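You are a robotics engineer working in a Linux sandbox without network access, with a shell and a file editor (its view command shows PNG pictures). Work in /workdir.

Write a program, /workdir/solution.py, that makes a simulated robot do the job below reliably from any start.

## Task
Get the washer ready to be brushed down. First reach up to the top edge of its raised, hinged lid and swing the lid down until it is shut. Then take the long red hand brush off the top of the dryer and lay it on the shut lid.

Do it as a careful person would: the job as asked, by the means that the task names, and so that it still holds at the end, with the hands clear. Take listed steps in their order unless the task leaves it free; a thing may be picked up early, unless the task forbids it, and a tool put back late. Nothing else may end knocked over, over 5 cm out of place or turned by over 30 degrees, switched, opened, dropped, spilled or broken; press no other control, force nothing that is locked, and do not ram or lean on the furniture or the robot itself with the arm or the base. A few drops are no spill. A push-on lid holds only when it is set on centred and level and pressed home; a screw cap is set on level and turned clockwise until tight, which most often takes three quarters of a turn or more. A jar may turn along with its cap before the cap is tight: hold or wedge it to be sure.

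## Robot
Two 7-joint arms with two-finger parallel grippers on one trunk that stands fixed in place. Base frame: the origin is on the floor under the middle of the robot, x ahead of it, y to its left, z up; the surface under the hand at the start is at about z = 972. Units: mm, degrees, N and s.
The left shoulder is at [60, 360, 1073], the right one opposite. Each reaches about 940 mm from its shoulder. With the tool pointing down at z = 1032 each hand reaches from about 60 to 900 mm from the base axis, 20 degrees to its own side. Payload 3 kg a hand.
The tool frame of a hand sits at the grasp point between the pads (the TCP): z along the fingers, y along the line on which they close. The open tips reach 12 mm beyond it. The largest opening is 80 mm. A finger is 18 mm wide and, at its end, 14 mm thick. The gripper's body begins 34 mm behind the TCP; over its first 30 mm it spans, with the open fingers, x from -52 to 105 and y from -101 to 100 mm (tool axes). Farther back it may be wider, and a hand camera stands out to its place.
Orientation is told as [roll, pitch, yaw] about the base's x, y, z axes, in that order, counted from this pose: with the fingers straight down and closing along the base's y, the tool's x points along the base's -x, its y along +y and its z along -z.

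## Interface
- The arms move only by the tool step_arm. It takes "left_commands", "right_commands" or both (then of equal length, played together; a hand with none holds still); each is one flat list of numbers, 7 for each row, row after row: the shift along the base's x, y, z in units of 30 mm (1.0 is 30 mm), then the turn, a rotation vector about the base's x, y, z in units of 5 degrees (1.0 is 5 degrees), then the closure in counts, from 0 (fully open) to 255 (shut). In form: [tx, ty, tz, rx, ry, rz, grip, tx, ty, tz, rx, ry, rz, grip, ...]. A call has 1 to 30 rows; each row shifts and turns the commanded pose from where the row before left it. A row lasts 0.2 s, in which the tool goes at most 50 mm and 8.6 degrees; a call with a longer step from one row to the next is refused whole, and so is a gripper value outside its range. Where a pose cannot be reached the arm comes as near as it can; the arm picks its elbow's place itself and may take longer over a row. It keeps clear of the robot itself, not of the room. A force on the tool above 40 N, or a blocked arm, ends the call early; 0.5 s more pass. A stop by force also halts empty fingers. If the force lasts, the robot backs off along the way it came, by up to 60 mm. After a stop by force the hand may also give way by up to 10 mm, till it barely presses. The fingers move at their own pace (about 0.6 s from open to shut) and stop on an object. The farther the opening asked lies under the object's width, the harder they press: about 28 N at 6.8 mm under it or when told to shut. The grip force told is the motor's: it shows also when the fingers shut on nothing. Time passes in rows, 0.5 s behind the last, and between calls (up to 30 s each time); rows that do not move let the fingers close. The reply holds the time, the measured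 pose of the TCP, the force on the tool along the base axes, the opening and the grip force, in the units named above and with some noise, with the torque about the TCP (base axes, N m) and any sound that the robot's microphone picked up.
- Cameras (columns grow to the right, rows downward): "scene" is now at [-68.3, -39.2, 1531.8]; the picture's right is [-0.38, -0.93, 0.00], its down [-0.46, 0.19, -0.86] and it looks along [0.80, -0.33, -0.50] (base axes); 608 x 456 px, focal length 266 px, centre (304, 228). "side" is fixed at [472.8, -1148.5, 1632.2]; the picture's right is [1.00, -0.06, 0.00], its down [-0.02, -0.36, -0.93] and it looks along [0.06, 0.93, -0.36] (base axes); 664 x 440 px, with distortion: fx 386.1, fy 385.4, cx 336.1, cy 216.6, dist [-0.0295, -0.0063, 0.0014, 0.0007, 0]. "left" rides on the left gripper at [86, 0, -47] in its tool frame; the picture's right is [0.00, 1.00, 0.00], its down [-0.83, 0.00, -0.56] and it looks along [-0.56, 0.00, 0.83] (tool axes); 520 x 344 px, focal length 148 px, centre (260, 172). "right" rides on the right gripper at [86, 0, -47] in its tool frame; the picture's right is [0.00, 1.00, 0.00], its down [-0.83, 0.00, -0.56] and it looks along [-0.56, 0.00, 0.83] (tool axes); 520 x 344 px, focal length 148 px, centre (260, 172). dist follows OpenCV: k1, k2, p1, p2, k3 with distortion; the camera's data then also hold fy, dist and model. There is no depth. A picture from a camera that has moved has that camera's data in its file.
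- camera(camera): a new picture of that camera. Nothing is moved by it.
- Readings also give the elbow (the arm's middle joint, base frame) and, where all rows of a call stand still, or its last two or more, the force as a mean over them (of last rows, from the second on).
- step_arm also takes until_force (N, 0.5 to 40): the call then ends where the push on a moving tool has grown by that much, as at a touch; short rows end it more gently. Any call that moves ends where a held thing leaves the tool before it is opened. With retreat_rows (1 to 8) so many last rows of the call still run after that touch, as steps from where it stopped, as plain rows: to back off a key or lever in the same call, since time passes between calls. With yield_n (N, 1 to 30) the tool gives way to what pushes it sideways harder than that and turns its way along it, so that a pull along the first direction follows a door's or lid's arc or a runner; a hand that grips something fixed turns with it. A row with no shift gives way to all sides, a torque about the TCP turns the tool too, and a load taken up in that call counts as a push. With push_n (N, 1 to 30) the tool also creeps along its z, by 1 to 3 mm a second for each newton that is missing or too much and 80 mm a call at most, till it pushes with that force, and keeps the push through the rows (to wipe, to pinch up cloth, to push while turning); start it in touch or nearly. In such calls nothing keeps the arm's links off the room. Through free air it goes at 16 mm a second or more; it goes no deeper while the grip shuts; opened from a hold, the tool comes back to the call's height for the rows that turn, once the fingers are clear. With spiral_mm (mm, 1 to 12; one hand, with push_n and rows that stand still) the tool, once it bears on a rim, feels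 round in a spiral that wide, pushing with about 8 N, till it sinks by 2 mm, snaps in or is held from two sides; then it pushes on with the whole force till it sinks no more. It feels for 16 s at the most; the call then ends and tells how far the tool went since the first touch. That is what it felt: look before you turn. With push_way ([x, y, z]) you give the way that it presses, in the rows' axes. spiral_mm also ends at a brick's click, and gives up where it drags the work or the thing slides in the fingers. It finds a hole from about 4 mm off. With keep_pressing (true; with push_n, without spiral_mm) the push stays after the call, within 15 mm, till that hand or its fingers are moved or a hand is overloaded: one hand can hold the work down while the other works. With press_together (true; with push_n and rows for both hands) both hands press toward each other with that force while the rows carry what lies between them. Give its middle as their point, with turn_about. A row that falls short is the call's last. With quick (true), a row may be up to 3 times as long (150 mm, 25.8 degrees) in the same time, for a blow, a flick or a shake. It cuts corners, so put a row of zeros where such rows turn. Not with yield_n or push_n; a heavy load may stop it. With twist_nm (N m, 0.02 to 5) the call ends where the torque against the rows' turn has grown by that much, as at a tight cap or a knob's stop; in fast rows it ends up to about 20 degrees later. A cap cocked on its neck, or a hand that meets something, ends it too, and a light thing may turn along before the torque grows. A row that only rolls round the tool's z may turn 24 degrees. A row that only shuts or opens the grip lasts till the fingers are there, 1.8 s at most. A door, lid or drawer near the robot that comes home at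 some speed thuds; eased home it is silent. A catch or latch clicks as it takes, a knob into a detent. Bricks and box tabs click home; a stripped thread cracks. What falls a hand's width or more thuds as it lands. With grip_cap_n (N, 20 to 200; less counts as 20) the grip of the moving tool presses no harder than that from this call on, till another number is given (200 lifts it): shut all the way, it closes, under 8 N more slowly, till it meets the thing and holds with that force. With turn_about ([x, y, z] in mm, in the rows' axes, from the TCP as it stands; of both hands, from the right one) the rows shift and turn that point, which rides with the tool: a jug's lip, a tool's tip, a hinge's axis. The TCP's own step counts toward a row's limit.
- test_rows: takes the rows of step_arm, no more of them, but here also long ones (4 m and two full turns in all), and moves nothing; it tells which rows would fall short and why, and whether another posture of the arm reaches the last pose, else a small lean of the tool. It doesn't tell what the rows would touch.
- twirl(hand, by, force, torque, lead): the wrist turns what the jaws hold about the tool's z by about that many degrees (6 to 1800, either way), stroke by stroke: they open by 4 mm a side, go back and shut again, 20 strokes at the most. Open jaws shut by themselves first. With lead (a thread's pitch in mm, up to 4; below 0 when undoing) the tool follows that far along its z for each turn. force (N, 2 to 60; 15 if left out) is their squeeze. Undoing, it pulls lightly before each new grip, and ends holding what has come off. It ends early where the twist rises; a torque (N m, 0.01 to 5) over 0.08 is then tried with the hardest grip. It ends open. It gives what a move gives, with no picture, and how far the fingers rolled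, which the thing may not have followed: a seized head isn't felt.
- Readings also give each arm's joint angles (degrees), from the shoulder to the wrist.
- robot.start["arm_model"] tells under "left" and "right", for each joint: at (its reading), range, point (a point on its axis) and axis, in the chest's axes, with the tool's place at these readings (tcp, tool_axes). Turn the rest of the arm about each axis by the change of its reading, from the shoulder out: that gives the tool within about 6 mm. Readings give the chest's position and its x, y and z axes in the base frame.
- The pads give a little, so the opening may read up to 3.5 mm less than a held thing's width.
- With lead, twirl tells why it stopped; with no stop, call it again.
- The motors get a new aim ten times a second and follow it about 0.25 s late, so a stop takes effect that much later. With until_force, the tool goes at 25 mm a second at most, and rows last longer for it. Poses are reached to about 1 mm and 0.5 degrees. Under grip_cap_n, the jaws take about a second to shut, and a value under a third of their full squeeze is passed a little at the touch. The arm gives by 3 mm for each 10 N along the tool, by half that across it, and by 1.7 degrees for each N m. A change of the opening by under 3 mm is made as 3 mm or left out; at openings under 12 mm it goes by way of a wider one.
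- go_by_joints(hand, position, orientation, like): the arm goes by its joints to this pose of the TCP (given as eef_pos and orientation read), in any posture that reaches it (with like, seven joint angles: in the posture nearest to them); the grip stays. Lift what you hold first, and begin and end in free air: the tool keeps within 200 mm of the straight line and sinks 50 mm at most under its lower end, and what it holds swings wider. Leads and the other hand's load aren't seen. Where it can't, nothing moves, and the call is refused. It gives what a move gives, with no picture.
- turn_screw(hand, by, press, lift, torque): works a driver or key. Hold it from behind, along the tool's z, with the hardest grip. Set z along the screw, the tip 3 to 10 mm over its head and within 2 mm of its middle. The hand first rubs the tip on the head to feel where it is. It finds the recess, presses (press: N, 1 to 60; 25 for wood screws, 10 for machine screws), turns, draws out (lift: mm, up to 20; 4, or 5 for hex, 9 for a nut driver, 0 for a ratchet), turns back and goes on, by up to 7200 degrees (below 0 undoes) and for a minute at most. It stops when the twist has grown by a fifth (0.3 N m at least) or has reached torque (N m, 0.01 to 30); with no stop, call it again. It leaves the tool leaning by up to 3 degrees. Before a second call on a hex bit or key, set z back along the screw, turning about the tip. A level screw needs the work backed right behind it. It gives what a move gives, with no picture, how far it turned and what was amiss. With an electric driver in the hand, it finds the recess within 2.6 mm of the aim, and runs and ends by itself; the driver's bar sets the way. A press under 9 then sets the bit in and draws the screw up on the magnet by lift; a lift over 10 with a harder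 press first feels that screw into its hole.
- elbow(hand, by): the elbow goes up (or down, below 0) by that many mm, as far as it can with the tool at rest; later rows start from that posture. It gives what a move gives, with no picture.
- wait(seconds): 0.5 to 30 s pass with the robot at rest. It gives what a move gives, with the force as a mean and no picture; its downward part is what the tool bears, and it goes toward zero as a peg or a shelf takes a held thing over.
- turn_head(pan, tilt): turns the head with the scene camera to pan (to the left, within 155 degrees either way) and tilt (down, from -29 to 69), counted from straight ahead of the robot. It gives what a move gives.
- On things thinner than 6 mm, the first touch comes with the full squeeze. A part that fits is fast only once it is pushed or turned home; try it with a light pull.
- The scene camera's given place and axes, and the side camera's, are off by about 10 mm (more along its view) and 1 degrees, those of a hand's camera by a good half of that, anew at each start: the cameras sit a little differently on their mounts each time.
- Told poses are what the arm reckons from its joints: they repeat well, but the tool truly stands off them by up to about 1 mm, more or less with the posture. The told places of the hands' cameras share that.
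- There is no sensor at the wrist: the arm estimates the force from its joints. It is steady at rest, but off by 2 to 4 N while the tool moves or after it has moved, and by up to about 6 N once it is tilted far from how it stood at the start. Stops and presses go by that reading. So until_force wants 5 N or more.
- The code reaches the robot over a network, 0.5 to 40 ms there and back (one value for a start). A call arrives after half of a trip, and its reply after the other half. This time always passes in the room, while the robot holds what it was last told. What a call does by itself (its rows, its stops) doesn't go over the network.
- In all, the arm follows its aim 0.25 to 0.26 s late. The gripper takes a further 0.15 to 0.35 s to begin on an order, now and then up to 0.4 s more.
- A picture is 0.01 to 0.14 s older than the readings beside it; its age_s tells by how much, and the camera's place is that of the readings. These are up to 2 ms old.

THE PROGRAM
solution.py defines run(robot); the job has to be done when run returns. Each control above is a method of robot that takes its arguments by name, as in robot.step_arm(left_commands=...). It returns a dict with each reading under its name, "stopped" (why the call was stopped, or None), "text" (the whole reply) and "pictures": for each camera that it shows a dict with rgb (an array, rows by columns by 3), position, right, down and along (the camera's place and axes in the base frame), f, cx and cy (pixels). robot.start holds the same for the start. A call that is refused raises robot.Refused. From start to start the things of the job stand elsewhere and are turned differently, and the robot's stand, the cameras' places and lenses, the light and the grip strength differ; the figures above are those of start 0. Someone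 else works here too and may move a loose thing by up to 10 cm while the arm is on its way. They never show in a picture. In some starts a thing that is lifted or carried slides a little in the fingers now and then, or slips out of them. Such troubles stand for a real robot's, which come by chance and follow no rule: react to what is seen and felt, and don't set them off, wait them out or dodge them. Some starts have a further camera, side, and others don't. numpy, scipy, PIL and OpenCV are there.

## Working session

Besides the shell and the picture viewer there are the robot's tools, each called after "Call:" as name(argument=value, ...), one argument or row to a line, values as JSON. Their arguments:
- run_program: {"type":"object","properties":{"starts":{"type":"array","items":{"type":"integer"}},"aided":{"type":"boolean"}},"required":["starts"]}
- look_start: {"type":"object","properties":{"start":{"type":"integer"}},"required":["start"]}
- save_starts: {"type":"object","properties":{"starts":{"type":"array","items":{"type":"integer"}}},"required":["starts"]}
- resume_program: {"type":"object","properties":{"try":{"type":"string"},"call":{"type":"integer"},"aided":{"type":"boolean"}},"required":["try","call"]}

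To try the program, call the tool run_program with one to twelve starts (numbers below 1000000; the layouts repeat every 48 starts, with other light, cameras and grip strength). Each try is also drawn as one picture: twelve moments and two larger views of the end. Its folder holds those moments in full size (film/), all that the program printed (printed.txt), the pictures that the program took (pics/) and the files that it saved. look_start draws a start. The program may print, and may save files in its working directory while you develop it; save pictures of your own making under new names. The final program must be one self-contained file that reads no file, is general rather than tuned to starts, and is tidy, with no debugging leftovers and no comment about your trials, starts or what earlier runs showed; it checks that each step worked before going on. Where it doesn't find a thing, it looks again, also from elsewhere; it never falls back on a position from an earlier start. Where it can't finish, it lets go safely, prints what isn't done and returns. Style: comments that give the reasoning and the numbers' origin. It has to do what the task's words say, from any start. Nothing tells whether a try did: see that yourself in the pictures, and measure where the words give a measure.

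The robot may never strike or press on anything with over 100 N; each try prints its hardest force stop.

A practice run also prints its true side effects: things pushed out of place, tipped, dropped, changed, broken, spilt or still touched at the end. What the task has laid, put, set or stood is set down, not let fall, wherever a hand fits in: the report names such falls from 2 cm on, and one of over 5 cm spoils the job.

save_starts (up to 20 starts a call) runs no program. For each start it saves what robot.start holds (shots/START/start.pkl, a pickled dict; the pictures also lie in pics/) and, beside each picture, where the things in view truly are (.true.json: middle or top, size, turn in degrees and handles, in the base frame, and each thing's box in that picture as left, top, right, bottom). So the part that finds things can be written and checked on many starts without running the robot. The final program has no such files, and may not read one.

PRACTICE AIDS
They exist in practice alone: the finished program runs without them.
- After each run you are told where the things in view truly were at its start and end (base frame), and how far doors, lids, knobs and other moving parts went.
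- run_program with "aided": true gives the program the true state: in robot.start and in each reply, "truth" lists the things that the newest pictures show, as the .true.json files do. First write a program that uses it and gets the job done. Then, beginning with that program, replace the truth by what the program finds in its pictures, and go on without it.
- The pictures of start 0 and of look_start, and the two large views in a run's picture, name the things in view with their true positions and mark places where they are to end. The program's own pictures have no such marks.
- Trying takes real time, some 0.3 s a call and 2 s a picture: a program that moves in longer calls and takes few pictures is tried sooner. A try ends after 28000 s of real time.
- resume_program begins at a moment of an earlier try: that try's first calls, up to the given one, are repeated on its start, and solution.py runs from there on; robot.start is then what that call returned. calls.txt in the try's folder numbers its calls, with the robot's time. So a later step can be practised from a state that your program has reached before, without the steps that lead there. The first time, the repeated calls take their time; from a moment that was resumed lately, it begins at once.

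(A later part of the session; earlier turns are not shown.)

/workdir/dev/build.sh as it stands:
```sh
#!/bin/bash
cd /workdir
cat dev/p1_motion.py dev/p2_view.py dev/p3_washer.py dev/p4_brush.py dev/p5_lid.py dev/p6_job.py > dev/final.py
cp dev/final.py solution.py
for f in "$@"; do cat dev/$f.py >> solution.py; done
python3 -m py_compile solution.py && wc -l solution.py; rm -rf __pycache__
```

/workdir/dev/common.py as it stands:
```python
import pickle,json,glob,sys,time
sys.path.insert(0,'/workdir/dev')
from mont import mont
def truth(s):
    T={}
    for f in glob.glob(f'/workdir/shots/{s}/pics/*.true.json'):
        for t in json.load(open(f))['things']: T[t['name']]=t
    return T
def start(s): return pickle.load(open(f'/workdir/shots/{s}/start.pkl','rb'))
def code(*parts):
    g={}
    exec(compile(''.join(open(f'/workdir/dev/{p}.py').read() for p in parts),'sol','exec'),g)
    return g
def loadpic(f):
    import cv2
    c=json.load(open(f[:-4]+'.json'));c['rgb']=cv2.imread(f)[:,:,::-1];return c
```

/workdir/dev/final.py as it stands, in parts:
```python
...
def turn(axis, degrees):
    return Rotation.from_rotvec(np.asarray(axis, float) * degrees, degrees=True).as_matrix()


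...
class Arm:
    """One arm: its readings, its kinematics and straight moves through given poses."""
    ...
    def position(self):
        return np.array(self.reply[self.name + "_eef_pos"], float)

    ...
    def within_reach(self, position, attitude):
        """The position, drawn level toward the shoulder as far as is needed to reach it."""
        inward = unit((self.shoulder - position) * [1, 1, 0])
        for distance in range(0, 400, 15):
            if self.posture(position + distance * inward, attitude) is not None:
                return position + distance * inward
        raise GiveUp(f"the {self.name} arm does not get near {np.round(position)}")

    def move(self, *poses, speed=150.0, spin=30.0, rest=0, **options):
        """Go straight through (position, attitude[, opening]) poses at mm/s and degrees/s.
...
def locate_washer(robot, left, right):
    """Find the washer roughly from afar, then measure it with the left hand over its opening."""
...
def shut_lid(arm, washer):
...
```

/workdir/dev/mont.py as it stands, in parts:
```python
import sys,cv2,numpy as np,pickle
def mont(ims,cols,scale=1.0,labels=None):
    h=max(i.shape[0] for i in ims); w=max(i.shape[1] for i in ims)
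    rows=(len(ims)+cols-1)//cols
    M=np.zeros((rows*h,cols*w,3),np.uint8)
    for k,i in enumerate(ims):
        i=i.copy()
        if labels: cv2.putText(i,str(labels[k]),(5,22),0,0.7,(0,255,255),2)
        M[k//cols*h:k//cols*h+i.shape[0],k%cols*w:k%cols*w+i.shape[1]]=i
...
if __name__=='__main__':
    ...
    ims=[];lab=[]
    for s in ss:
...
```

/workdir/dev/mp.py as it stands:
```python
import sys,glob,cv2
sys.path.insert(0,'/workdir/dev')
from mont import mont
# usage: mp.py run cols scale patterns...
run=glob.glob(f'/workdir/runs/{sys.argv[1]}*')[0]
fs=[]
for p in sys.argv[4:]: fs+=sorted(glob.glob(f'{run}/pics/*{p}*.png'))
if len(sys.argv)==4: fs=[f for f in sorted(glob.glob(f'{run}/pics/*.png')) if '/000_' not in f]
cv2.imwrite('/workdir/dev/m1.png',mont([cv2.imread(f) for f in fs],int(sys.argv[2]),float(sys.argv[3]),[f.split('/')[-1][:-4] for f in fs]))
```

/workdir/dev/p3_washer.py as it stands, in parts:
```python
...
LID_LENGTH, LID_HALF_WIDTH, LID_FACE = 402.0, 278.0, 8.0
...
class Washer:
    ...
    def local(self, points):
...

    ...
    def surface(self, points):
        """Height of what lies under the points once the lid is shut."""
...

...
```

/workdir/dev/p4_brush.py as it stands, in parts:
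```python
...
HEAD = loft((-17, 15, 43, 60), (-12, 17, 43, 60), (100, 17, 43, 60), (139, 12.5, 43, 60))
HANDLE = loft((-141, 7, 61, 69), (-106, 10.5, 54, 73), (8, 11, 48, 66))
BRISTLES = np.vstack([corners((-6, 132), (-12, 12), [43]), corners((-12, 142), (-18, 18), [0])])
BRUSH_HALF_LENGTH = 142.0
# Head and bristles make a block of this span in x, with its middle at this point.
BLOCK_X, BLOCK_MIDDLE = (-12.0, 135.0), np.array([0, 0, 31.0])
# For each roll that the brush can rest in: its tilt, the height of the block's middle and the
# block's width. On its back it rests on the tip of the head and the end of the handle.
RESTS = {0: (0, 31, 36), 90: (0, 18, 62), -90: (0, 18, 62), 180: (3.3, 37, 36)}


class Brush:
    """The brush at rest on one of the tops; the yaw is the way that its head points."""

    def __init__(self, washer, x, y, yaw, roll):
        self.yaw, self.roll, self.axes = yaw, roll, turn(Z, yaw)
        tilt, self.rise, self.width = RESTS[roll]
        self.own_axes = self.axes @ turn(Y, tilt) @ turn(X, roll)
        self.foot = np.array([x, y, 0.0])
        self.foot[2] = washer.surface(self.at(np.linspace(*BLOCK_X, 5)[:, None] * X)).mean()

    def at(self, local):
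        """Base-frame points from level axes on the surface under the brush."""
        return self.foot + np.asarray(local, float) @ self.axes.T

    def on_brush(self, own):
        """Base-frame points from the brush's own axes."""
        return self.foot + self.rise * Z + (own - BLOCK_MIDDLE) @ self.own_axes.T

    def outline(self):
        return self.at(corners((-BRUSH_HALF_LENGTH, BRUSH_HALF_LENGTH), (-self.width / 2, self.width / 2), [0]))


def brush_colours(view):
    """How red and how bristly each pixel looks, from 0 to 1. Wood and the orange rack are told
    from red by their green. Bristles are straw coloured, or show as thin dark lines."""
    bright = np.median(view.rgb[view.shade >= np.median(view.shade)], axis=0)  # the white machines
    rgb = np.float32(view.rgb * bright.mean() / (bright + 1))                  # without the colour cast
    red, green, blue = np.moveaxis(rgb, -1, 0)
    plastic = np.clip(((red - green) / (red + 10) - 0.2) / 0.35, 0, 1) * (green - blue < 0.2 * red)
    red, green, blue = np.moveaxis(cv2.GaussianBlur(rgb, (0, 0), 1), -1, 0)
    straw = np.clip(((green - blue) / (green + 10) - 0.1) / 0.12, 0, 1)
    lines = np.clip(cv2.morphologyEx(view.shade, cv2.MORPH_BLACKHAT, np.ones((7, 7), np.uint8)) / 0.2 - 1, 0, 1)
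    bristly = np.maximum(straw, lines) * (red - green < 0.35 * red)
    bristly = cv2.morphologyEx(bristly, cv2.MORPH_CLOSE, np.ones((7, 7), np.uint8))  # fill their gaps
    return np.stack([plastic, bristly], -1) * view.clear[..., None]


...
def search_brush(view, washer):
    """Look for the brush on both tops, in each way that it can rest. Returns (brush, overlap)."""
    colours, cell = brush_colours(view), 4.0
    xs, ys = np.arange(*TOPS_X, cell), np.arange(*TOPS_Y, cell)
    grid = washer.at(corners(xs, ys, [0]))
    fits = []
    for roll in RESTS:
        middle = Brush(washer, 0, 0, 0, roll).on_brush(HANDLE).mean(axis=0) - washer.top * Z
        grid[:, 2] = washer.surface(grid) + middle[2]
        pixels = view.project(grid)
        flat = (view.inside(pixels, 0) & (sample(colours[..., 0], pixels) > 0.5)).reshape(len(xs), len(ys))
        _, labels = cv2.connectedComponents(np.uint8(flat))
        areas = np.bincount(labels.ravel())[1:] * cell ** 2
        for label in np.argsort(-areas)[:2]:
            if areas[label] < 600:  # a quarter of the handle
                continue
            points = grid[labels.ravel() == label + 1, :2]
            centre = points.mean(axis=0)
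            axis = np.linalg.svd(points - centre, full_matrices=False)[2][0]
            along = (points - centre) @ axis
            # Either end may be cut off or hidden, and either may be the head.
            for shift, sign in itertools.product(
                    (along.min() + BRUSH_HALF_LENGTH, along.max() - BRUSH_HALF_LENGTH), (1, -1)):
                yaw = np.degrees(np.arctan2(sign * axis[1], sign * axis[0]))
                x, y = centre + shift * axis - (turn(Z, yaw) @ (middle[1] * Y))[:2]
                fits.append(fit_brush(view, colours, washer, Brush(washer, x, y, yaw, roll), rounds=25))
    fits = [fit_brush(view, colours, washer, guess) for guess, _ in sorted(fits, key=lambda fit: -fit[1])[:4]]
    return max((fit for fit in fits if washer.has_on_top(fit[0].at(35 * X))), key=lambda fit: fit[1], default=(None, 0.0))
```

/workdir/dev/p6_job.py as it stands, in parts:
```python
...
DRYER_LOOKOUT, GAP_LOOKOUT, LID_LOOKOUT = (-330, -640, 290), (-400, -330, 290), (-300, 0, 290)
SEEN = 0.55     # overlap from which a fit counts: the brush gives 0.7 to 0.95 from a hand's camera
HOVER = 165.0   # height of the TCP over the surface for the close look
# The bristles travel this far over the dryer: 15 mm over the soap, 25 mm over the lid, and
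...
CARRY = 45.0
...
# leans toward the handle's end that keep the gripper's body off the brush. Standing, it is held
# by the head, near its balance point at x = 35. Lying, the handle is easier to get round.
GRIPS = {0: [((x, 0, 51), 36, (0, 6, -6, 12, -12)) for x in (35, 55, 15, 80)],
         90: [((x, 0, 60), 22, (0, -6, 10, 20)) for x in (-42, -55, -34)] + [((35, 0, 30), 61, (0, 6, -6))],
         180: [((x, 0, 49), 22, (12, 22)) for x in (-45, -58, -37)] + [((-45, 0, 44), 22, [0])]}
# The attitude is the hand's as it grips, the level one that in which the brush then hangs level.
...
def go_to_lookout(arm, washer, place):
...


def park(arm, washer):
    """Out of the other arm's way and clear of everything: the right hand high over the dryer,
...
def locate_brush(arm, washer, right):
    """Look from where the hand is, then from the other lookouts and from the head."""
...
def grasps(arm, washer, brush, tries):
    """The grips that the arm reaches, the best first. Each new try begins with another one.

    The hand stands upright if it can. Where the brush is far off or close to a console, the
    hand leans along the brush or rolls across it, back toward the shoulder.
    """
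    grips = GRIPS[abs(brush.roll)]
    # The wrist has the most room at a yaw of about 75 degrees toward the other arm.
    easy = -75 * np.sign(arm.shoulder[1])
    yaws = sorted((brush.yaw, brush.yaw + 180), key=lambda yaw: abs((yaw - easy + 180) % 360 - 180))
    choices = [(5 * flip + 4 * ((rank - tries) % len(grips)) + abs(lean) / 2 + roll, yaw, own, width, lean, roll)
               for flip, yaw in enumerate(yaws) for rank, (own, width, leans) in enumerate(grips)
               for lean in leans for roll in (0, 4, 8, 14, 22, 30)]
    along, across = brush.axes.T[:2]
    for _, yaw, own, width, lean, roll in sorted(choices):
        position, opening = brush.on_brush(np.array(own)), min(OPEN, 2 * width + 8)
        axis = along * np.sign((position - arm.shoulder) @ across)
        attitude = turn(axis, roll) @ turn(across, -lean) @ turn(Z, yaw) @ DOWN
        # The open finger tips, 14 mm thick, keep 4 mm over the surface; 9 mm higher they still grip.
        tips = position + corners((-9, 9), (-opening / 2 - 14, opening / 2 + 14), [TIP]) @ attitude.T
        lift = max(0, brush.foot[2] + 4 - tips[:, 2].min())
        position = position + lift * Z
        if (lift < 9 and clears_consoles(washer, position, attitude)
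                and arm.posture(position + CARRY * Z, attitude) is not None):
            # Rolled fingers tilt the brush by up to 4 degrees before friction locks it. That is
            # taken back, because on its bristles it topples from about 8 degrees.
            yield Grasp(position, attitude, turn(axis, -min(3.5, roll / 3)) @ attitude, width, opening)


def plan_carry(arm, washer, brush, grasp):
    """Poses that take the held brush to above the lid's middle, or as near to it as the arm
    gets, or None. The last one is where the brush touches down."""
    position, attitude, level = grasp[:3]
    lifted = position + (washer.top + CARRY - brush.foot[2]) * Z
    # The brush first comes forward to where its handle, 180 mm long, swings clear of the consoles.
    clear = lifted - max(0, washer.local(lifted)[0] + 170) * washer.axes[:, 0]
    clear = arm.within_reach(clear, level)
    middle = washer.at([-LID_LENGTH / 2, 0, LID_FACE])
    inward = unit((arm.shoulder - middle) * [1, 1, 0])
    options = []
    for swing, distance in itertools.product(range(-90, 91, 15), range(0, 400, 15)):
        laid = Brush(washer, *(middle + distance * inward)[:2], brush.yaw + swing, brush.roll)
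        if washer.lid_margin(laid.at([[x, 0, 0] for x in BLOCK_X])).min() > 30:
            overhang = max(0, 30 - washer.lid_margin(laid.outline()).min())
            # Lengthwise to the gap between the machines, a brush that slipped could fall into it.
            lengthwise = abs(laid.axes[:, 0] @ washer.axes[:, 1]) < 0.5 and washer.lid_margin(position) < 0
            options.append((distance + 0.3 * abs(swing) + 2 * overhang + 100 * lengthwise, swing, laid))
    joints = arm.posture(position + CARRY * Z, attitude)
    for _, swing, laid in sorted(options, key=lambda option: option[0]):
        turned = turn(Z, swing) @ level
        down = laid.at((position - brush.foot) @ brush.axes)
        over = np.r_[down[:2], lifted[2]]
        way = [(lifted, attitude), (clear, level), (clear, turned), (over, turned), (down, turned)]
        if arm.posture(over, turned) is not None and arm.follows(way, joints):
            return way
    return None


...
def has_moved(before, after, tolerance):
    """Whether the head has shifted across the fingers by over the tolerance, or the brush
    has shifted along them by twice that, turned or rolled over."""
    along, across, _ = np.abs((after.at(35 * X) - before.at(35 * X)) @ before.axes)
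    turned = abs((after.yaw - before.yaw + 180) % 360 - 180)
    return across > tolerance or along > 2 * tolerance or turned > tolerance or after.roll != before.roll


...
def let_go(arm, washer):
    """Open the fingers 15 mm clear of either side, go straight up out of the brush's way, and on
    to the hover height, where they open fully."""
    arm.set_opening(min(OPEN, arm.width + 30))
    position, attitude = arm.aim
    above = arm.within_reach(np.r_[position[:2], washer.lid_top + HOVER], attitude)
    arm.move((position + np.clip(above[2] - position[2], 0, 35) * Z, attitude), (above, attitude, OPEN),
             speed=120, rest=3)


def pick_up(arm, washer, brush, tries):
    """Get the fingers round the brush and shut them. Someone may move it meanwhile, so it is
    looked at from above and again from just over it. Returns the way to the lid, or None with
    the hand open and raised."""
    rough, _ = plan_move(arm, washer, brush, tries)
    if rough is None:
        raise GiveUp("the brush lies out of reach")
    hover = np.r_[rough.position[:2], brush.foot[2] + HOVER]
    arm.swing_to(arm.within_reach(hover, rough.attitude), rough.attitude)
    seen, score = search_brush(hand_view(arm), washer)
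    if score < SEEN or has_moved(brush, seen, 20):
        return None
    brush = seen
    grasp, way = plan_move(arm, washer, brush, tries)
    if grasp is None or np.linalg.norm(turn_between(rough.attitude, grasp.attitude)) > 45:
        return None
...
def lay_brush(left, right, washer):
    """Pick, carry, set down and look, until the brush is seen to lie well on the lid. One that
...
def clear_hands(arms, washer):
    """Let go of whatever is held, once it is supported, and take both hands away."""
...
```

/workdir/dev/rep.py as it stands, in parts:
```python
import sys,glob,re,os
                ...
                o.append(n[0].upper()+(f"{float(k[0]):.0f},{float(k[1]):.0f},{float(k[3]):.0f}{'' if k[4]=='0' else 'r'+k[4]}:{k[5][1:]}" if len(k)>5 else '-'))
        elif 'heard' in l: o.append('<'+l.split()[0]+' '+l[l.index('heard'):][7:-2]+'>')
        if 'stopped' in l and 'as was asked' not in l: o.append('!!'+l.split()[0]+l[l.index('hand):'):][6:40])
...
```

```bash
cd /workdir; python3 - <<'E'
p='/workdir/dev/p4_brush.py';s=open(p).read()
a=s.index("BRUSH_HALF_LENGTH = 142.0");b=s.index("def brush_colours")
s=s[:a]+'''BRUSH_HALF_LENGTH = 142.0
BALANCE_X = 35.0  # about where it balances
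# Head and bristles make a block, 36 wide and 62 high, over this span in x and with this middle.
BLOCK_X, BLOCK_MIDDLE = (-12.0, 135.0), np.array([0, 0, 31.0])
# For each roll that the brush can rest in: how far its underside lies below the block's middle.
UNDERSIDE_X = (-141, -110, -18, -12, 8, 12, 142)
UNDERSIDES = {0: (-30, -23, -19, 31, 31, 31, 31), 90: (7, 11, 11, 18, 18, 18, 18),
              180: (38, 44, 37, 36, 35, 29, 29)}


class Brush:
    """The brush at rest on the machines, where it may also lean on the shut lid's edge. The yaw
    is the way that its head points; it stands at a roll of 0, or lies at 90, -90 or 180."""

    def __init__(self, washer, x, y, yaw, roll):
        self.yaw, self.roll, self.axes = yaw, roll, turn(Z, yaw)
        self.foot = np.array([x, y, washer.top])
        xs = np.linspace(-BRUSH_HALF_LENGTH, BRUSH_HALF_LENGTH, 48)
        spine = np.c_[xs, 0 * xs, 29 * (xs < BLOCK_X[0])] @ turn(X, roll).T  # the handle is 29 mm higher
        support = washer.surface(self.at(spine)) + np.interp(xs, UNDERSIDE_X, UNDERSIDES[abs(roll)])
        # It settles at the tilt that brings its balance point lowest.
        tilts = np.linspace(-15, 15, 61)
        slopes = np.sin(np.radians(tilts))
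        heights = (support + np.outer(slopes, xs)).max(axis=1)
        best = np.argmin(heights - slopes * BALANCE_X)
        self.middle = np.array([x, y, heights[best]])
        self.own_axes = self.axes @ turn(Y, tilts[best]) @ turn(X, roll)

    def at(self, local):
        """Base-frame points from level axes under the brush."""
        return self.foot + np.asarray(local, float) @ self.axes.T

    def on_brush(self, own):
        """Base-frame points from the brush's own axes."""
        return self.middle + (own - BLOCK_MIDDLE) @ self.own_axes.T

    def outline(self):
        return self.on_brush(np.vstack([HEAD, HANDLE, BRISTLES]))


'''+s[b:]
s=s.replace('''    for roll in RESTS:
        middle = Brush(washer, 0, 0, 0, roll).on_brush(HANDLE).mean(axis=0) - washer.top * Z
''','''    for roll in (0, 90, -90, 180):
        middle = Brush(washer, 0, 0, 0, roll).on_brush(HANDLE).mean(axis=0) - washer.top * Z
''')
s=s.replace("fit[0].at(35 * X)","fit[0].at(BALANCE_X * X)")
open(p,'w').write(s)

p='/workdir/dev/p6_job.py';s=open(p).read()
s=s.replace("HOVER = 165.0   # height of the TCP over the surface for the close look","HOVER = 180.0   # height of the TCP over the tops for the close look")
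s=s.replace("lift = max(0, brush.foot[2] + 4 - tips[:, 2].min())","lift = max(0, (washer.surface(tips) + 4 - tips[:, 2]).max())")
s=s.replace("    lifted = position + (washer.top + CARRY - brush.foot[2]) * Z\n",
'''    own = (position - brush.middle) @ brush.own_axes + BLOCK_MIDDLE
    middle = washer.at([-LID_LENGTH / 2, 0, LID_FACE])
    rest_height = Brush(washer, *middle[:2], brush.yaw, brush.roll).on_brush(own)[2]
    lifted = np.r_[position[:2], rest_height - washer.lid_top + washer.top + CARRY]
''')
s=s.replace('''    clear = arm.within_reach(clear, level)
    middle = washer.at([-LID_LENGTH / 2, 0, LID_FACE])
''','''    clear = arm.within_reach(clear, level)
''')
s=s.replace('''overhang + 100 * lengthwise, swing, laid))''','''overhang + 100 * lengthwise, laid))''')
s=s.replace('''    for _, swing, laid in sorted(options, key=lambda option: option[0]):
        turned = turn(Z, swing) @ level
        down = laid.at((position - brush.foot) @ brush.axes)
''','''    for _, laid in sorted(options, key=lambda option: option[0]):
        down, turned = laid.on_brush(own), laid.own_axes @ brush.own_axes.T @ level
''')
s=s.replace("after.at(35 * X) - before.at(35 * X)","after.at(BALANCE_X * X) - before.at(BALANCE_X * X)")
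s=s.replace("washer.lid_top + HOVER]","washer.top + HOVER]").replace("brush.foot[2] + HOVER]","washer.top + HOVER]")
s=s.replace("near its balance point at x = 35.","near its balance point.")
s=s.replace("for x in (-42, -55, -34)] + [((35, 0, 30), 61, (0, 6, -6))],","for x in (-42, -55, -34, -70)] + [((35, 0, 30), 61, (0, 6, -6))],")
s=s.replace("for x in (-45, -58, -37)]","for x in (-45, -58, -37, -70)]")
open(p,'w').write(s)
E
cd dev; export OMP_NUM_THREADS=1; python3 t10.py | awk '{printf "%s | ", substr($0,index($0,"["))} END{print ""}'; timeout 280 python3 t12.py slip 384; sed -n '/^def plan_carry/,/^def plan_move/p' p6_job.py
```

```text
[0.2 4.1 0. ] 1.3 0 0.91 0.61 | [-5.5  0.9  0. ] 1.0 180 0.91 1.39 | [-3.2  2.6  0. ] 0.9 180 0.9 0.87 | [-4.8  0.7  0. ] 1.1 180 0.92 1.42 | [-5.4  0.7  0. ] 1.0 180 0.91 1.0 | [-2.1  2.1  0. ] 1.0 180 0.9 1.24 | [-2.7  4.   0. ] 0.7 180 0.86 0.81 | [-2.   1.9  0. ] 0.4 180 0.86 0.96 | [-1.5  4.3  0. ] 0.9 180 0.91 0.71 | [-3.2 -0.7  0. ] 2.6 180 0.86 1.03 | [-5.7  0.2  0. ] 2.1 180 0.91 0.9 | [-2.4  1.8  0. ] 0.9 180 0.9 1.26 | [-12.    0.4  -0.6] 0.5 180 0.72 1.54 | [ 2.  -1.4 -0.6] -0.3 180 0.67 0.66 | [ 6.1 -0.6 -0.6] -0.5 180 0.79 1.64 | [ 5.5 -0.4 -0.6] -0.5 180 0.79 1.44 | [ 2.1 -1.6 -0.6] -0.1 180 0.69 0.65 | [ 5.8 -0.6 -0.6] -0.5 180 0.78 1.59 | [ 4.5 -0.6 -0.6] -0.6 180 0.81 1.58 | [ 1.6 -1.6 -0.6] -0.4 180 0.69 0.67 | [ 4.  -1.7 -0.6] -1.3 180 0.77 1.07 | [ 3.8 -1.3 -0.6] -1.2 180 0.76 1.09 | [ 3.5 -1.8 -0.6] -0.3 180 0.7 0.64 | [0.4 0.1 0.8] 0.4 90 0.91 1.43 | [1.  0.4 0.8] 0.4 90 0.89 1.43 | [ 5.4 -0.5  0.8] 0.3 90 0.9 2.15 | [1.5 3.5 1.5] 0.8 90 0.88 1.34 | [1.2 0.6 1.5] 0.2 90 0.92 1.28 | [4.1 1.6 1.5] 0.2 90 0.91 1.75 | 
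360 of 362 max t 1.7528996467590332
FAIL s10 right [881. -87. 972.] loc[  -7. -337.] yaw126 r180 dist856 n0  0s
FAIL s31 right [ 762. -271.  972.] loc[ -26. -321.] yaw-81 r-90 dist709 n0  0s
def plan_carry(arm, washer, brush, grasp):
    """Poses that take the held brush to above the lid's middle, or as near to it as the arm
    gets, or None. The last one is where the brush touches down."""
    position, attitude, level = grasp[:3]
    own = (position - brush.middle) @ brush.own_axes + BLOCK_MIDDLE
    middle = washer.at([-LID_LENGTH / 2, 0, LID_FACE])
    rest_height = Brush(washer, *middle[:2], brush.yaw, brush.roll).on_brush(own)[2]
    lifted = np.r_[position[:2], rest_height - washer.lid_top + washer.top + CARRY]
    # The brush first comes forward to where its handle, 180 mm long, swings clear of the consoles.
    clear = lifted - max(0, washer.local(lifted)[0] + 170) * washer.axes[:, 0]
    clear = arm.within_reach(clear, level)
    inward = unit((arm.shoulder - middle) * [1, 1, 0])
    options = []
    for swing, distance in itertools.product(range(-90, 91, 15), range(0, 400, 15)):
        laid = Brush(washer, *(middle + distance * inward)[:2], brush.yaw + swing, brush.roll)
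        if washer.lid_margin(laid.at([[x, 0, 0] for x in BLOCK_X])).min() > 30:
            overhang = max(0, 30 - washer.lid_margin(laid.outline()).min())
            # Lengthwise to the gap between the machines, a brush that slipped could fall into it.
            lengthwise = abs(laid.axes[:, 0] @ washer.axes[:, 1]) < 0.5 and washer.lid_margin(position) < 0
            options.append((distance + 0.3 * abs(swing) + 2 * overhang + 100 * lengthwise, laid))
    joints = arm.posture(position + CARRY * Z, attitude)
    for _, laid in sorted(options, key=lambda option: option[0]):
        down, turned = laid.on_brush(own), laid.own_axes @ brush.own_axes.T @ level
        over = np.r_[down[:2], lifted[2]]
        way = [(lifted, attitude), (clear, level), (clear, turned), (over, turned), (down, turned)]
        if arm.posture(over, turned) is not None and arm.follows(way, joints):
            return way
    return None


def plan_move(arm, washer, brush, tries):
```

```bash
cd /workdir; cat > dev/y.py <<'E'

def run(robot):
    left, right = Arm(robot, "left"), Arm(robot, "right")
    washer = locate_washer(robot, left, right);shut_lid(left, washer);park(left, washer)
    rng=np.random.default_rng(int(abs(washer.hinge.sum())*100))
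    def tr(tag):
        r=robot.camera(camera='right')
        b=[t for t in r.get('truth',[]) if t['name']=='hand brush']
        print('TRUTH',tag,[(washer.local(np.array(t['centre'])).round()+[0,0,12],t['yaw'],t['tilt']) for t in b],file=_LOG,flush=True)
    for k in range(4):
        try:
            way=None
            for t in range(4):
                go_to_lookout(right,washer,GAP_LOOKOUT);b=locate_brush(right,washer,right);way=pick_up(right,washer,b,t)
                if way: break
            A=way[2][1];own=(way[-1][0]-washer.at([-201,0,0]))
            off=way[0][0]-b.foot
            yaw=rng.choice([-90,90])+rng.uniform(-50,50)
            sw=(yaw-b.yaw+90)%180-90
            A=turn(Z,sw)@way[1][1];p=washer.at([-250,rng.uniform(-370,-240),0])+turn(Z,sw)@off;p[2]=way[0][0][2]
            right.move(way[0],way[1],(p,A),speed=120)
            A=turn(turn(Z,b.yaw+sw)@X,rng.choice([0,14,-14,22,-22]))@A
            right.move((p,A));let_go(right,washer);tr('dropped')
            lay_brush(left,right,washer);tr('laid');park(left,washer)
        except Exception as e: print('FAILED',k,repr(e));print('TRUTH FAILED',repr(e),file=_LOG);clear_hands((left,right),washer)
E
sed -i "s/^        elif 'heard' in l/        elif l.startswith('TRUTH'): o.append('\\\\n  '+re.sub(r'array|\\\\s+',' ',l[6:]))\n        elif 'heard' in l/" dev/rep.py; dev/build.sh dbg y
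```

```text
1037 solution.py
```

Call:
run_program(
  starts=[0,1,3,17],
  aided=true,
)

```text
start 0: the program ran to its end; ended at 243 s after 145 calls; force stops 0; side effects: none; picture: runs/020_start0/film.png
truly, at the start (base frame, mm): washer lid middle [796.0, 49.0, 1189.0], turned to 92.0 degrees (shut 0.0, open 104.0); hand brush middle [607.0, -532.0, 1011.0], turned 18.0 degrees; washer start button middle [862.0, -190.0, 1056.0], slid to -0.0 (shut 0.0, open 5.0); dryer heat dial middle [904.0, -456.0, 1058.0], turned to 0.0 degrees (shut 0.0, open 120.0)
truly, at the end (base frame, mm): washer lid middle [583.0, 49.0, 985.0], turned to -0.0 degrees (shut 0.0, open 104.0); hand brush middle [588.0, 51.0, 1022.0], turned 98.0 degrees; washer cycle dial middle [858.0, 55.0, 1058.0], turned to 0.0 degrees (shut 0.0, open 250.0); washer temperature dial middle [858.0, 190.0, 1058.0], turned to 0.0 degrees (shut 0.0, open 120.0); washer start button middle [862.0, -190.0, 1056.0], slid to -0.0 (shut 0.0, open 5.0); washer load size dial middle [858.0, 295.0, 1058.0], turned to 60.0 degrees (shut 0.0, open 120.0)
truly, parts that move: washer lid turns from 0 (shut) to 104 (open) degrees: 92 at the start, -0 to 92 on the way, -0 at the end; washer start button slides from 0 (shut) to 5 (open) mm: -0 at the start, -0 to -0 on the way, -0 at the end; dryer heat dial turns from 0 (shut) to 120 (open) degrees: 0 at the start, 0 to 0 on the way, 0 at the end; dryer wrinkle care dial turns from 0 (shut) to 60 (open) degrees: 0 at the start, 0 to 0 on the way, 0 at the end; dryer timer dial turns from 0 (shut) to 180 (open) degrees: -0 at the start, -0 to -0 on the way, -0 at the end; dryer start button slides from 0 (shut) to 5 (open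) mm: -0 at the start, -0 to -0 on the way, -0 at the end; washer cycle dial turns from 0 (shut) to 250 (open) degrees: 0 at the start, 0 to 0 on the way, 0 at the end; washer temperature dial turns from 0 (shut) to 120 (open) degrees: 0 at the start, 0 to 0 on the way, 0 at the end

start 1: the program ran to its end; ended at 254 s after 144 calls; force stops 0; side effects: none; picture: runs/020_start1/film.png
truly, at the start (base frame, mm): washer lid middle [796.0, 49.0, 1189.0], turned to 92.0 degrees (shut 0.0, open 104.0); hand brush middle [661.0, -484.0, 1011.0], turned -1.0 degrees; washer load size dial middle [858.0, 295.0, 1058.0], turned to 60.0 degrees (shut 0.0, open 120.0); dryer heat dial middle [904.0, -456.0, 1058.0], turned to 0.0 degrees (shut 0.0, open 120.0)
truly, at the end (base frame, mm): washer lid middle [583.0, 49.0, 985.0], turned to -0.0 degrees (shut 0.0, open 104.0); hand brush middle [598.0, 55.0, 1010.0], turned -72.0 degrees; washer cycle dial middle [858.0, 55.0, 1058.0], turned to 0.0 degrees (shut 0.0, open 250.0); washer temperature dial middle [858.0, 190.0, 1058.0], turned to 0.0 degrees (shut 0.0, open 120.0); washer load size dial middle [858.0, 295.0, 1058.0], turned to 60.0 degrees (shut 0.0, open 120.0)
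truly, parts that move: washer lid turns from 0 (shut) to 104 (open) degrees: 92 at the start, -0 to 92 on the way, -0 at the end; washer load size dial turns from 0 (shut) to 120 (open) degrees: 60 at the start, 60 to 60 on the way, 60 at the end; dryer heat dial turns from 0 (shut) to 120 (open) degrees: 0 at the start, 0 to 0 on the way, 0 at the end; dryer wrinkle care dial turns from 0 (shut) to 60 (open) degrees: 0 at the start, 0 to 0 on the way, 0 at the end; dryer timer dial turns from 0 (shut) to 180 (open) degrees: -0 at the start, -0 to -0 on the way, -0 at the end; washer start button slides from 0 (shut) to 5 (open) mm: -0 at the start, -0 to -0 on the way, -0 at the end; dryer start button slides from 0 (shut) to 5 (open) mm: -0 at the start, -0 to -0 on the way, -0 at the end; washer cycle dial turns from 0 (shut) to 250 (open) degrees: 0 at the start, 0 to 0 on the way, 0 at the end

start 3: the program ran to its end; ended at 244 s after 145 calls; force stops 0; side effects: none; picture: runs/020_start3/film.png
truly, at the start (base frame, mm): washer lid middle [846.0, 49.0, 1189.0], turned to 92.0 degrees (shut 0.0, open 104.0); hand brush middle [845.0, -502.0, 1011.0], turned 124.0 degrees; laundry soap bar middle [647.0, -650.0, 987.0], turned -90.0 degrees
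truly, at the end (base frame, mm): washer lid middle [633.0, 49.0, 985.0], turned to -0.0 degrees (shut 0.0, open 104.0); hand brush middle [637.0, 46.0, 1022.0], turned 65.0 degrees; washer cycle dial middle [908.0, 55.0, 1058.0], turned to 0.0 degrees (shut 0.0, open 250.0); washer temperature dial middle [908.0, 190.0, 1058.0], turned to 0.0 degrees (shut 0.0, open 120.0); washer start button middle [912.0, -190.0, 1056.0], slid to -0.0 (shut 0.0, open 5.0); washer load size dial middle [908.0, 295.0, 1058.0], turned to 60.0 degrees (shut 0.0, open 120.0)
truly, parts that move: washer lid turns from 0 (shut) to 104 (open) degrees: 92 at the start, -0 to 92 on the way, -0 at the end; dryer heat dial turns from 0 (shut) to 120 (open) degrees: 0 at the start, 0 to 0 on the way, 0 at the end; dryer wrinkle care dial turns from 0 (shut) to 60 (open) degrees: 0 at the start, 0 to 0 on the way, 0 at the end; dryer timer dial turns from 0 (shut) to 180 (open) degrees: -0 at the start, -0 to -0 on the way, -0 at the end; washer start button slides from 0 (shut) to 5 (open) mm: -0 at the start, -0 to -0 on the way, -0 at the end; dryer start button slides from 0 (shut) to 5 (open) mm: -0 at the start, -0 to -0 on the way, -0 at the end; washer temperature dial turns from 0 (shut) to 120 (open) degrees: 0 at the start, 0 to 0 on the way, 0 at the end; washer load size dial turns from 0 (shut) to 120 (open) degrees: 60 at the start, 60 to 60 on the way, 60 at the end

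start 17: the program ran to its end; ended at 244 s after 146 calls; force stops 0; side effects: hand brush was let fall 2 cm into its place; picture: runs/020_start17/film.png
truly, at the start (base frame, mm): washer lid middle [846.0, 99.0, 1189.0], turned to 92.0 degrees (shut 0.0, open 104.0); hand brush middle [620.0, -338.0, 1011.0], turned 2.0 degrees; laundry soap bar middle [600.0, -542.0, 987.0], turned -90.0 degrees; washer load size dial middle [908.0, 345.0, 1058.0], turned to 60.0 degrees (shut 0.0, open 120.0)
truly, at the end (base frame, mm): washer lid middle [633.0, 99.0, 985.0], turned to -0.0 degrees (shut 0.0, open 104.0); hand brush middle [632.0, 76.0, 1022.0], turned 81.0 degrees; laundry soap bar middle [600.0, -542.0, 987.0], turned -90.0 degrees
truly, parts that move: washer lid turns from 0 (shut) to 104 (open) degrees: 92 at the start, -0 to 92 on the way, -0 at the end; washer load size dial turns from 0 (shut) to 120 (open) degrees: 60 at the start, 60 to 60 on the way, 60 at the end; dryer heat dial turns from 0 (shut) to 120 (open) degrees: 0 at the start, 0 to 0 on the way, 0 at the end; washer start button slides from 0 (shut) to 5 (open) mm: -0 at the start, -0 to -0 on the way, -0 at the end; dryer wrinkle care dial turns from 0 (shut) to 60 (open) degrees: 0 at the start, 0 to 0 on the way, 0 at the end; dryer timer dial turns from 0 (shut) to 180 (open) degrees: -0 at the start, -0 to -0 on the way, -0 at the end; washer cycle dial turns from 0 (shut) to 250 (open) degrees: 0 at the start, 0 to 0 on the way, 0 at the end; washer temperature dial turns from 0 (shut) to 120 (open) degrees: 0 at the start, 0 to 0 on the way, 0 at the end
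```

```bash
cd /workdir; python3 dev/rep.py $(ls runs | tail -1 | cut -c1-3) | sed 's/^  laid\([^]]*\][^]]*\]\).*/  laid\1/' | cut -c1-600
```

```text
start0 ang(92.20, 0.50) swing:T err4 <45.1 click> press_lid:T S603,-528,20:.88 S604,-533,19:.97 F604,-532,19:.96 
  dropped [( ([-178., -207., 50.]), 106.0, 177)] S609,-159,106r180:.88 S610,-157,106r180:.89 F611,-162,106r180:.85 carry:T S587,51,107r180:.89 
  laid [( ([-200., 0., 50.]), 106.0, 177)]
  dropped [( ([-255., -300., 42.]), 103.0, 180)] S531,-248,105r180:.85 S532,-249,104r180:.89 F533,-253,104r180:.85 carry:T S587,51,105r180:.89 
  laid [( ([-199., 0., 50.]), 104.0, 177)]
  dropped [( ([-240., -356., 41.]), 74.0, 179)] S546,-306,75r180:.89 S546,-306,75r180:.89 F547,-304,75r180:.86 carry:T S586,52,76r180:.88 
  laid [( ([-200., 1., 50.]), 75.0, 177)]
  dropped [( ([-235., -278., 42.]), 97.0, 180)] S551,-226,98r180:.87 S552,-226,98r180:.88 F552,-236,99r180:.84 carry:T S587,51,99r180:.87 
  laid [( ([-200., 0., 50.]), 98.0, 177)]
start1 ang(92.40, 0.40) swing:T err5 <46.2 click> press_lid:T S664,-485,-1:.88 S657,-484,-1:.97 F658,-484,-1:.96 
  dropped [( ([-174., -335., 26.]), -56.0, 87)] S603,-283,-56r-90:.93 S606,-288,-56r-90:.89 F605,-288,-56r-90:.78 carry:T S589,52,-52r-90:.88 
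  laid [( ([-192., 6., 37.]), -52.0, 90)]
  dropped [( ([-210., -282., 37.]), -98.0, 91)] S569,-232,-98r-90:.92 S568,-231,-98r-90:.91 F568,-230,-98r-90:.85 carry:T S590,50,-94r-90:.88 
  laid [( ([-190., -1., 37.]), -94.0, 90)]
  dropped [( ([-231., -306., 28.]), -125.0, 92)] S549,-252,-125r-90:.90 S550,-251,-125r-90:.89 F550,-250,-125r-90:.85 carry:T S588,46,-122r-90:.92 
  laid [( ([-193., -8., 37.]), -121.0, 90)]
  dropped [( ([-220., -259., 45.]), -74.0, 86)] S560,-208,-76r-90:.92 S558,-209,-75r-90:.89 F558,-207,-75r-90:.82 carry:T S591,51,-72r-90:.87 
  laid [( ([-189., 4., 37.]), -72.0, 90)]
start3 ang(92.00, 0.47) swing:T err3 <45.2 click> press_lid:T S848,-502,125:.90 S846,-504,124:.93 F847,-505,124:.87 
  dropped [( ([-264., -411., 17.]), 54.0, 90)] S569,-360,54r90:.92 S569,-358,54r90:.90 F566,-361,55r90:.90 carry:T S639,45,52r90:.88 
  laid [( ([-193., -7., 37.]), 51.0, 90)]
  dropped [( ([-232., -352., 26.]), 120.0, 86)] S601,-308,121r90:.89 S601,-308,121r90:.89 F601,-308,121r90:.84 carry:T S640,51,118r90:.89 
  laid [( ([-192., 7., 37.]), 117.0, 90)]
  dropped [( ([-211., -280., 41.]), 121.0, 180)] S628,-233,122r180:.87 S631,-238,121r180:.90 F631,-239,122r180:.88 carry:T S633,52,122r180:.91 
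  laid [( ([-204., 4., 49.]), 121.0, 177)]
  dropped [( ([-254., -279., 41.]), 65.0, 180)] S582,-237,65r180:.87 S585,-230,65r180:.87 F580,-239,65r180:.90 carry:T S636,43,65r180:.91 
  laid [( ([-201., -2., 49.]), 65.0, 177)]
start17 ang(92.00, 0.43) swing:T err2 <45.8 click> press_lid:T S619,-335,2:.88 S616,-338,2:.97 F617,-338,2:.96 
  dropped [( ([-238., -233., 38.]), 79.0, 90)] S605,-136,78r-90:.87 S606,-136,78r-90:.84 F608,-134,78r-90:.83 carry:T S633,106,82r-90:.85 
  laid [( ([-210., 7., 38.]), 83.0, 90)]
  dropped [( ([-266., -361., 27.]), 60.0, 86)] S577,-265,60r-90:.86 S578,-265,60r-90:.86 F580,-264,60r-90:.87 carry:T S633,106,63r-90:.86 
  laid [( ([-208., 10., 38.]), 64.0, 90)]
  dropped [( ([-315., -234., 50.]), 71.0, 177)] S522,-135,70r180:.83 S522,-135,71r180:.88 F524,-133,71r180:.85 carry:T S636,105,71r180:.90 
  laid [( ([-200., 4., 50.]), 71.0, 177)]
  dropped [( ([-213., -63., 50.]), 82.0, 177)] S629,35,82r180:.70 S628,46,82r180:.75 F631,48,80r180:.69 carry:T S632,64,81r180:.65 
  laid [( ([-206., -27., 50.]), 81.0, 177)]
```

```bash
cd /workdir; tail -34 runs/020_start17/log.txt | cut -c1-150 | sed 's/q\[[^]]*\]//; s/stopped in row//; s/(right hand): the force on the tool//'; python3 dev/mp.py 020_start17 3 1 $(ls runs/020_start17/pics | grep png | tail -8 | head -6 | cut -c1-5)
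```

```text
search_brush -> (B([634.6 102.4 971.6],71.1,180), 0.92) [1.6s]
plan_move -> (([ 619.7   58.8 1014.1], [  0. -12.  71.], [  0. -12.  71.], 22, 52), (([ 619.7   58.8 1039.1], [  0. -12.  71.]), ([ 619.7   58.8 1039.
  200.2 right move [ 619.9   58.3 1059.7] err[ 0.2 -0.5  0.6] F[0.3, 1.4, 0.8] w79.9   
fit_brush -> (B([637.1 106.1 971.6],71.0,180), 0.87) [0.1s]
  201.6 right move [ 619.8   58.3 1059.7] err[ 0.1 -0.5  0.6] F[0.3, 1.3, 0.9] w52.0   
  204.1 right move [ 619.7   58.6 1015. ] err[-0.  -0.2  0.9] F[-1.0, 1.4, 0.5] w52.0   
  206.2 right move [ 619.5   58.7 1014.8] err[-0.2 -0.1  0.7] F[-1.8, 1.4, 2.1] w21.8   
  208.5 right move [ 621.   -71.5 1039.6] err[0. 0. 0.] F[0.3, 2.8, -0.6] w13.6   9 (right hand): the held
  211.2 right move [ 624.1 -252.7 1038.2] err[ 0.5  0.5 -0.9] F[-0.9, 1.7, 1.1] w13.6   
  213.2 right move [ 624.1 -252.7 1038.2] err[ 0.5  0.5 -0.9] F[-0.9, 1.9, 1.2] w43.5   
  215.6 right move [ 623.9 -252.7 1151.3] err[ 0.3  0.5 -0.3] F[0.0, 0.7, 0.0] w79.6   
TRUTH dropped [(array([-213.,  -63.,   50.]), 82.0, 177)]
search_brush -> (B([629.2  35.  971.6],82.3,180), 0.70) [0.8s]
  219.8 right swing_to [ 513.2 -538.5 1273.9] err[-0.2 -0.2  0.3] F[-0.3, 1.3, -1.7] w79.6   
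plan_move -> (([ 623.   -10.6 1014.1], [  0.  12. -98.], [  0.  12. -98.], 22, 52), (([ 623.   -10.6 1039.1], [  0.  12. -98.]), ([ 623.   -10.6 1039.
  222.6 left swing_to [ 623.2  -11.3 1151.6] err[ 0.2 -0.7 -0. ] F[-0.5, -0.5, 2.8] w79.9   
search_brush -> (B([628.   45.9 971.6],82.1,180), 0.75) [0.8s]
plan_move -> (([ 621.7    0.4 1014.1], [  0.  12. -98.], [  0.  12. -98.], 22, 52), (([ 621.7    0.4 1039.1], [  0.  12. -98.]), ([ 621.7    0.4 1039.
  225.1 left move [ 621.2    0.9 1059.3] err[-0.5  0.5  0.2] F[-1.2, -1.6, 0.5] w79.9   
fit_brush -> (B([630.8  47.5 971.6],80.4,180), 0.69) [0.2s]
  226.6 left move [ 621.4    1.  1059.3] err[-0.3  0.6  0.2] F[-1.6, -0.8, 0.5] w52.0   
  228.9 left move [ 621.4    0.1 1013.9] err[-0.3 -0.3 -0.2] F[-0.9, -1.2, 1.7] w52.0   
  231.0 left move [ 621.4    0.1 1014. ] err[-0.3 -0.3 -0.1] F[-1.1, -1.1, 1.4] w21.8   
  231.9 left move [ 621.4    0.6 1039.3] err[-0.3  0.2  0.2] F[-1.6, -0.8, -1.9] w21.8   
  234.2 left move [ 630.8   57.2 1039.9] err[-0.   0.   0.8] F[-1.1, -1.0, 1.3] w20.7   
  235.2 left move [ 630.7   57.3 1039.9] err[0. 0. 0.] F[-1.0, 0.0, -0.2] w20.7   1 (left hand): the force
  236.4 left move [ 631.    57.4 1039.7] err[0. 0. 0.] F[-0.3, -0.7, 1.0] w20.7   1 (left hand): the force
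set_down -> True [0.0s]
  237.7 left move [ 631.    57.4 1039.7] err[0. 0. 0.] F[-0.5, -0.9, 0.7] w51.0   
  240.1 left move [ 630.1   57.1 1150.9] err[-0.9 -0.3 -0.7] F[-1.1, 0.9, 0.3] w79.9   
carry -> True [0.0s]
search_brush -> (B([632.1  64.2 971.6],80.8,180), 0.65) [0.8s]
TRUTH laid [(array([-206.,  -27.,   50.]), 81.0, 177)]
  243.6 left swing_to [ 339.7  550.2 1373.1] err[-0.2  0.1  0. ] F[-0.6, 0.6, 2.1] w79.9   
```

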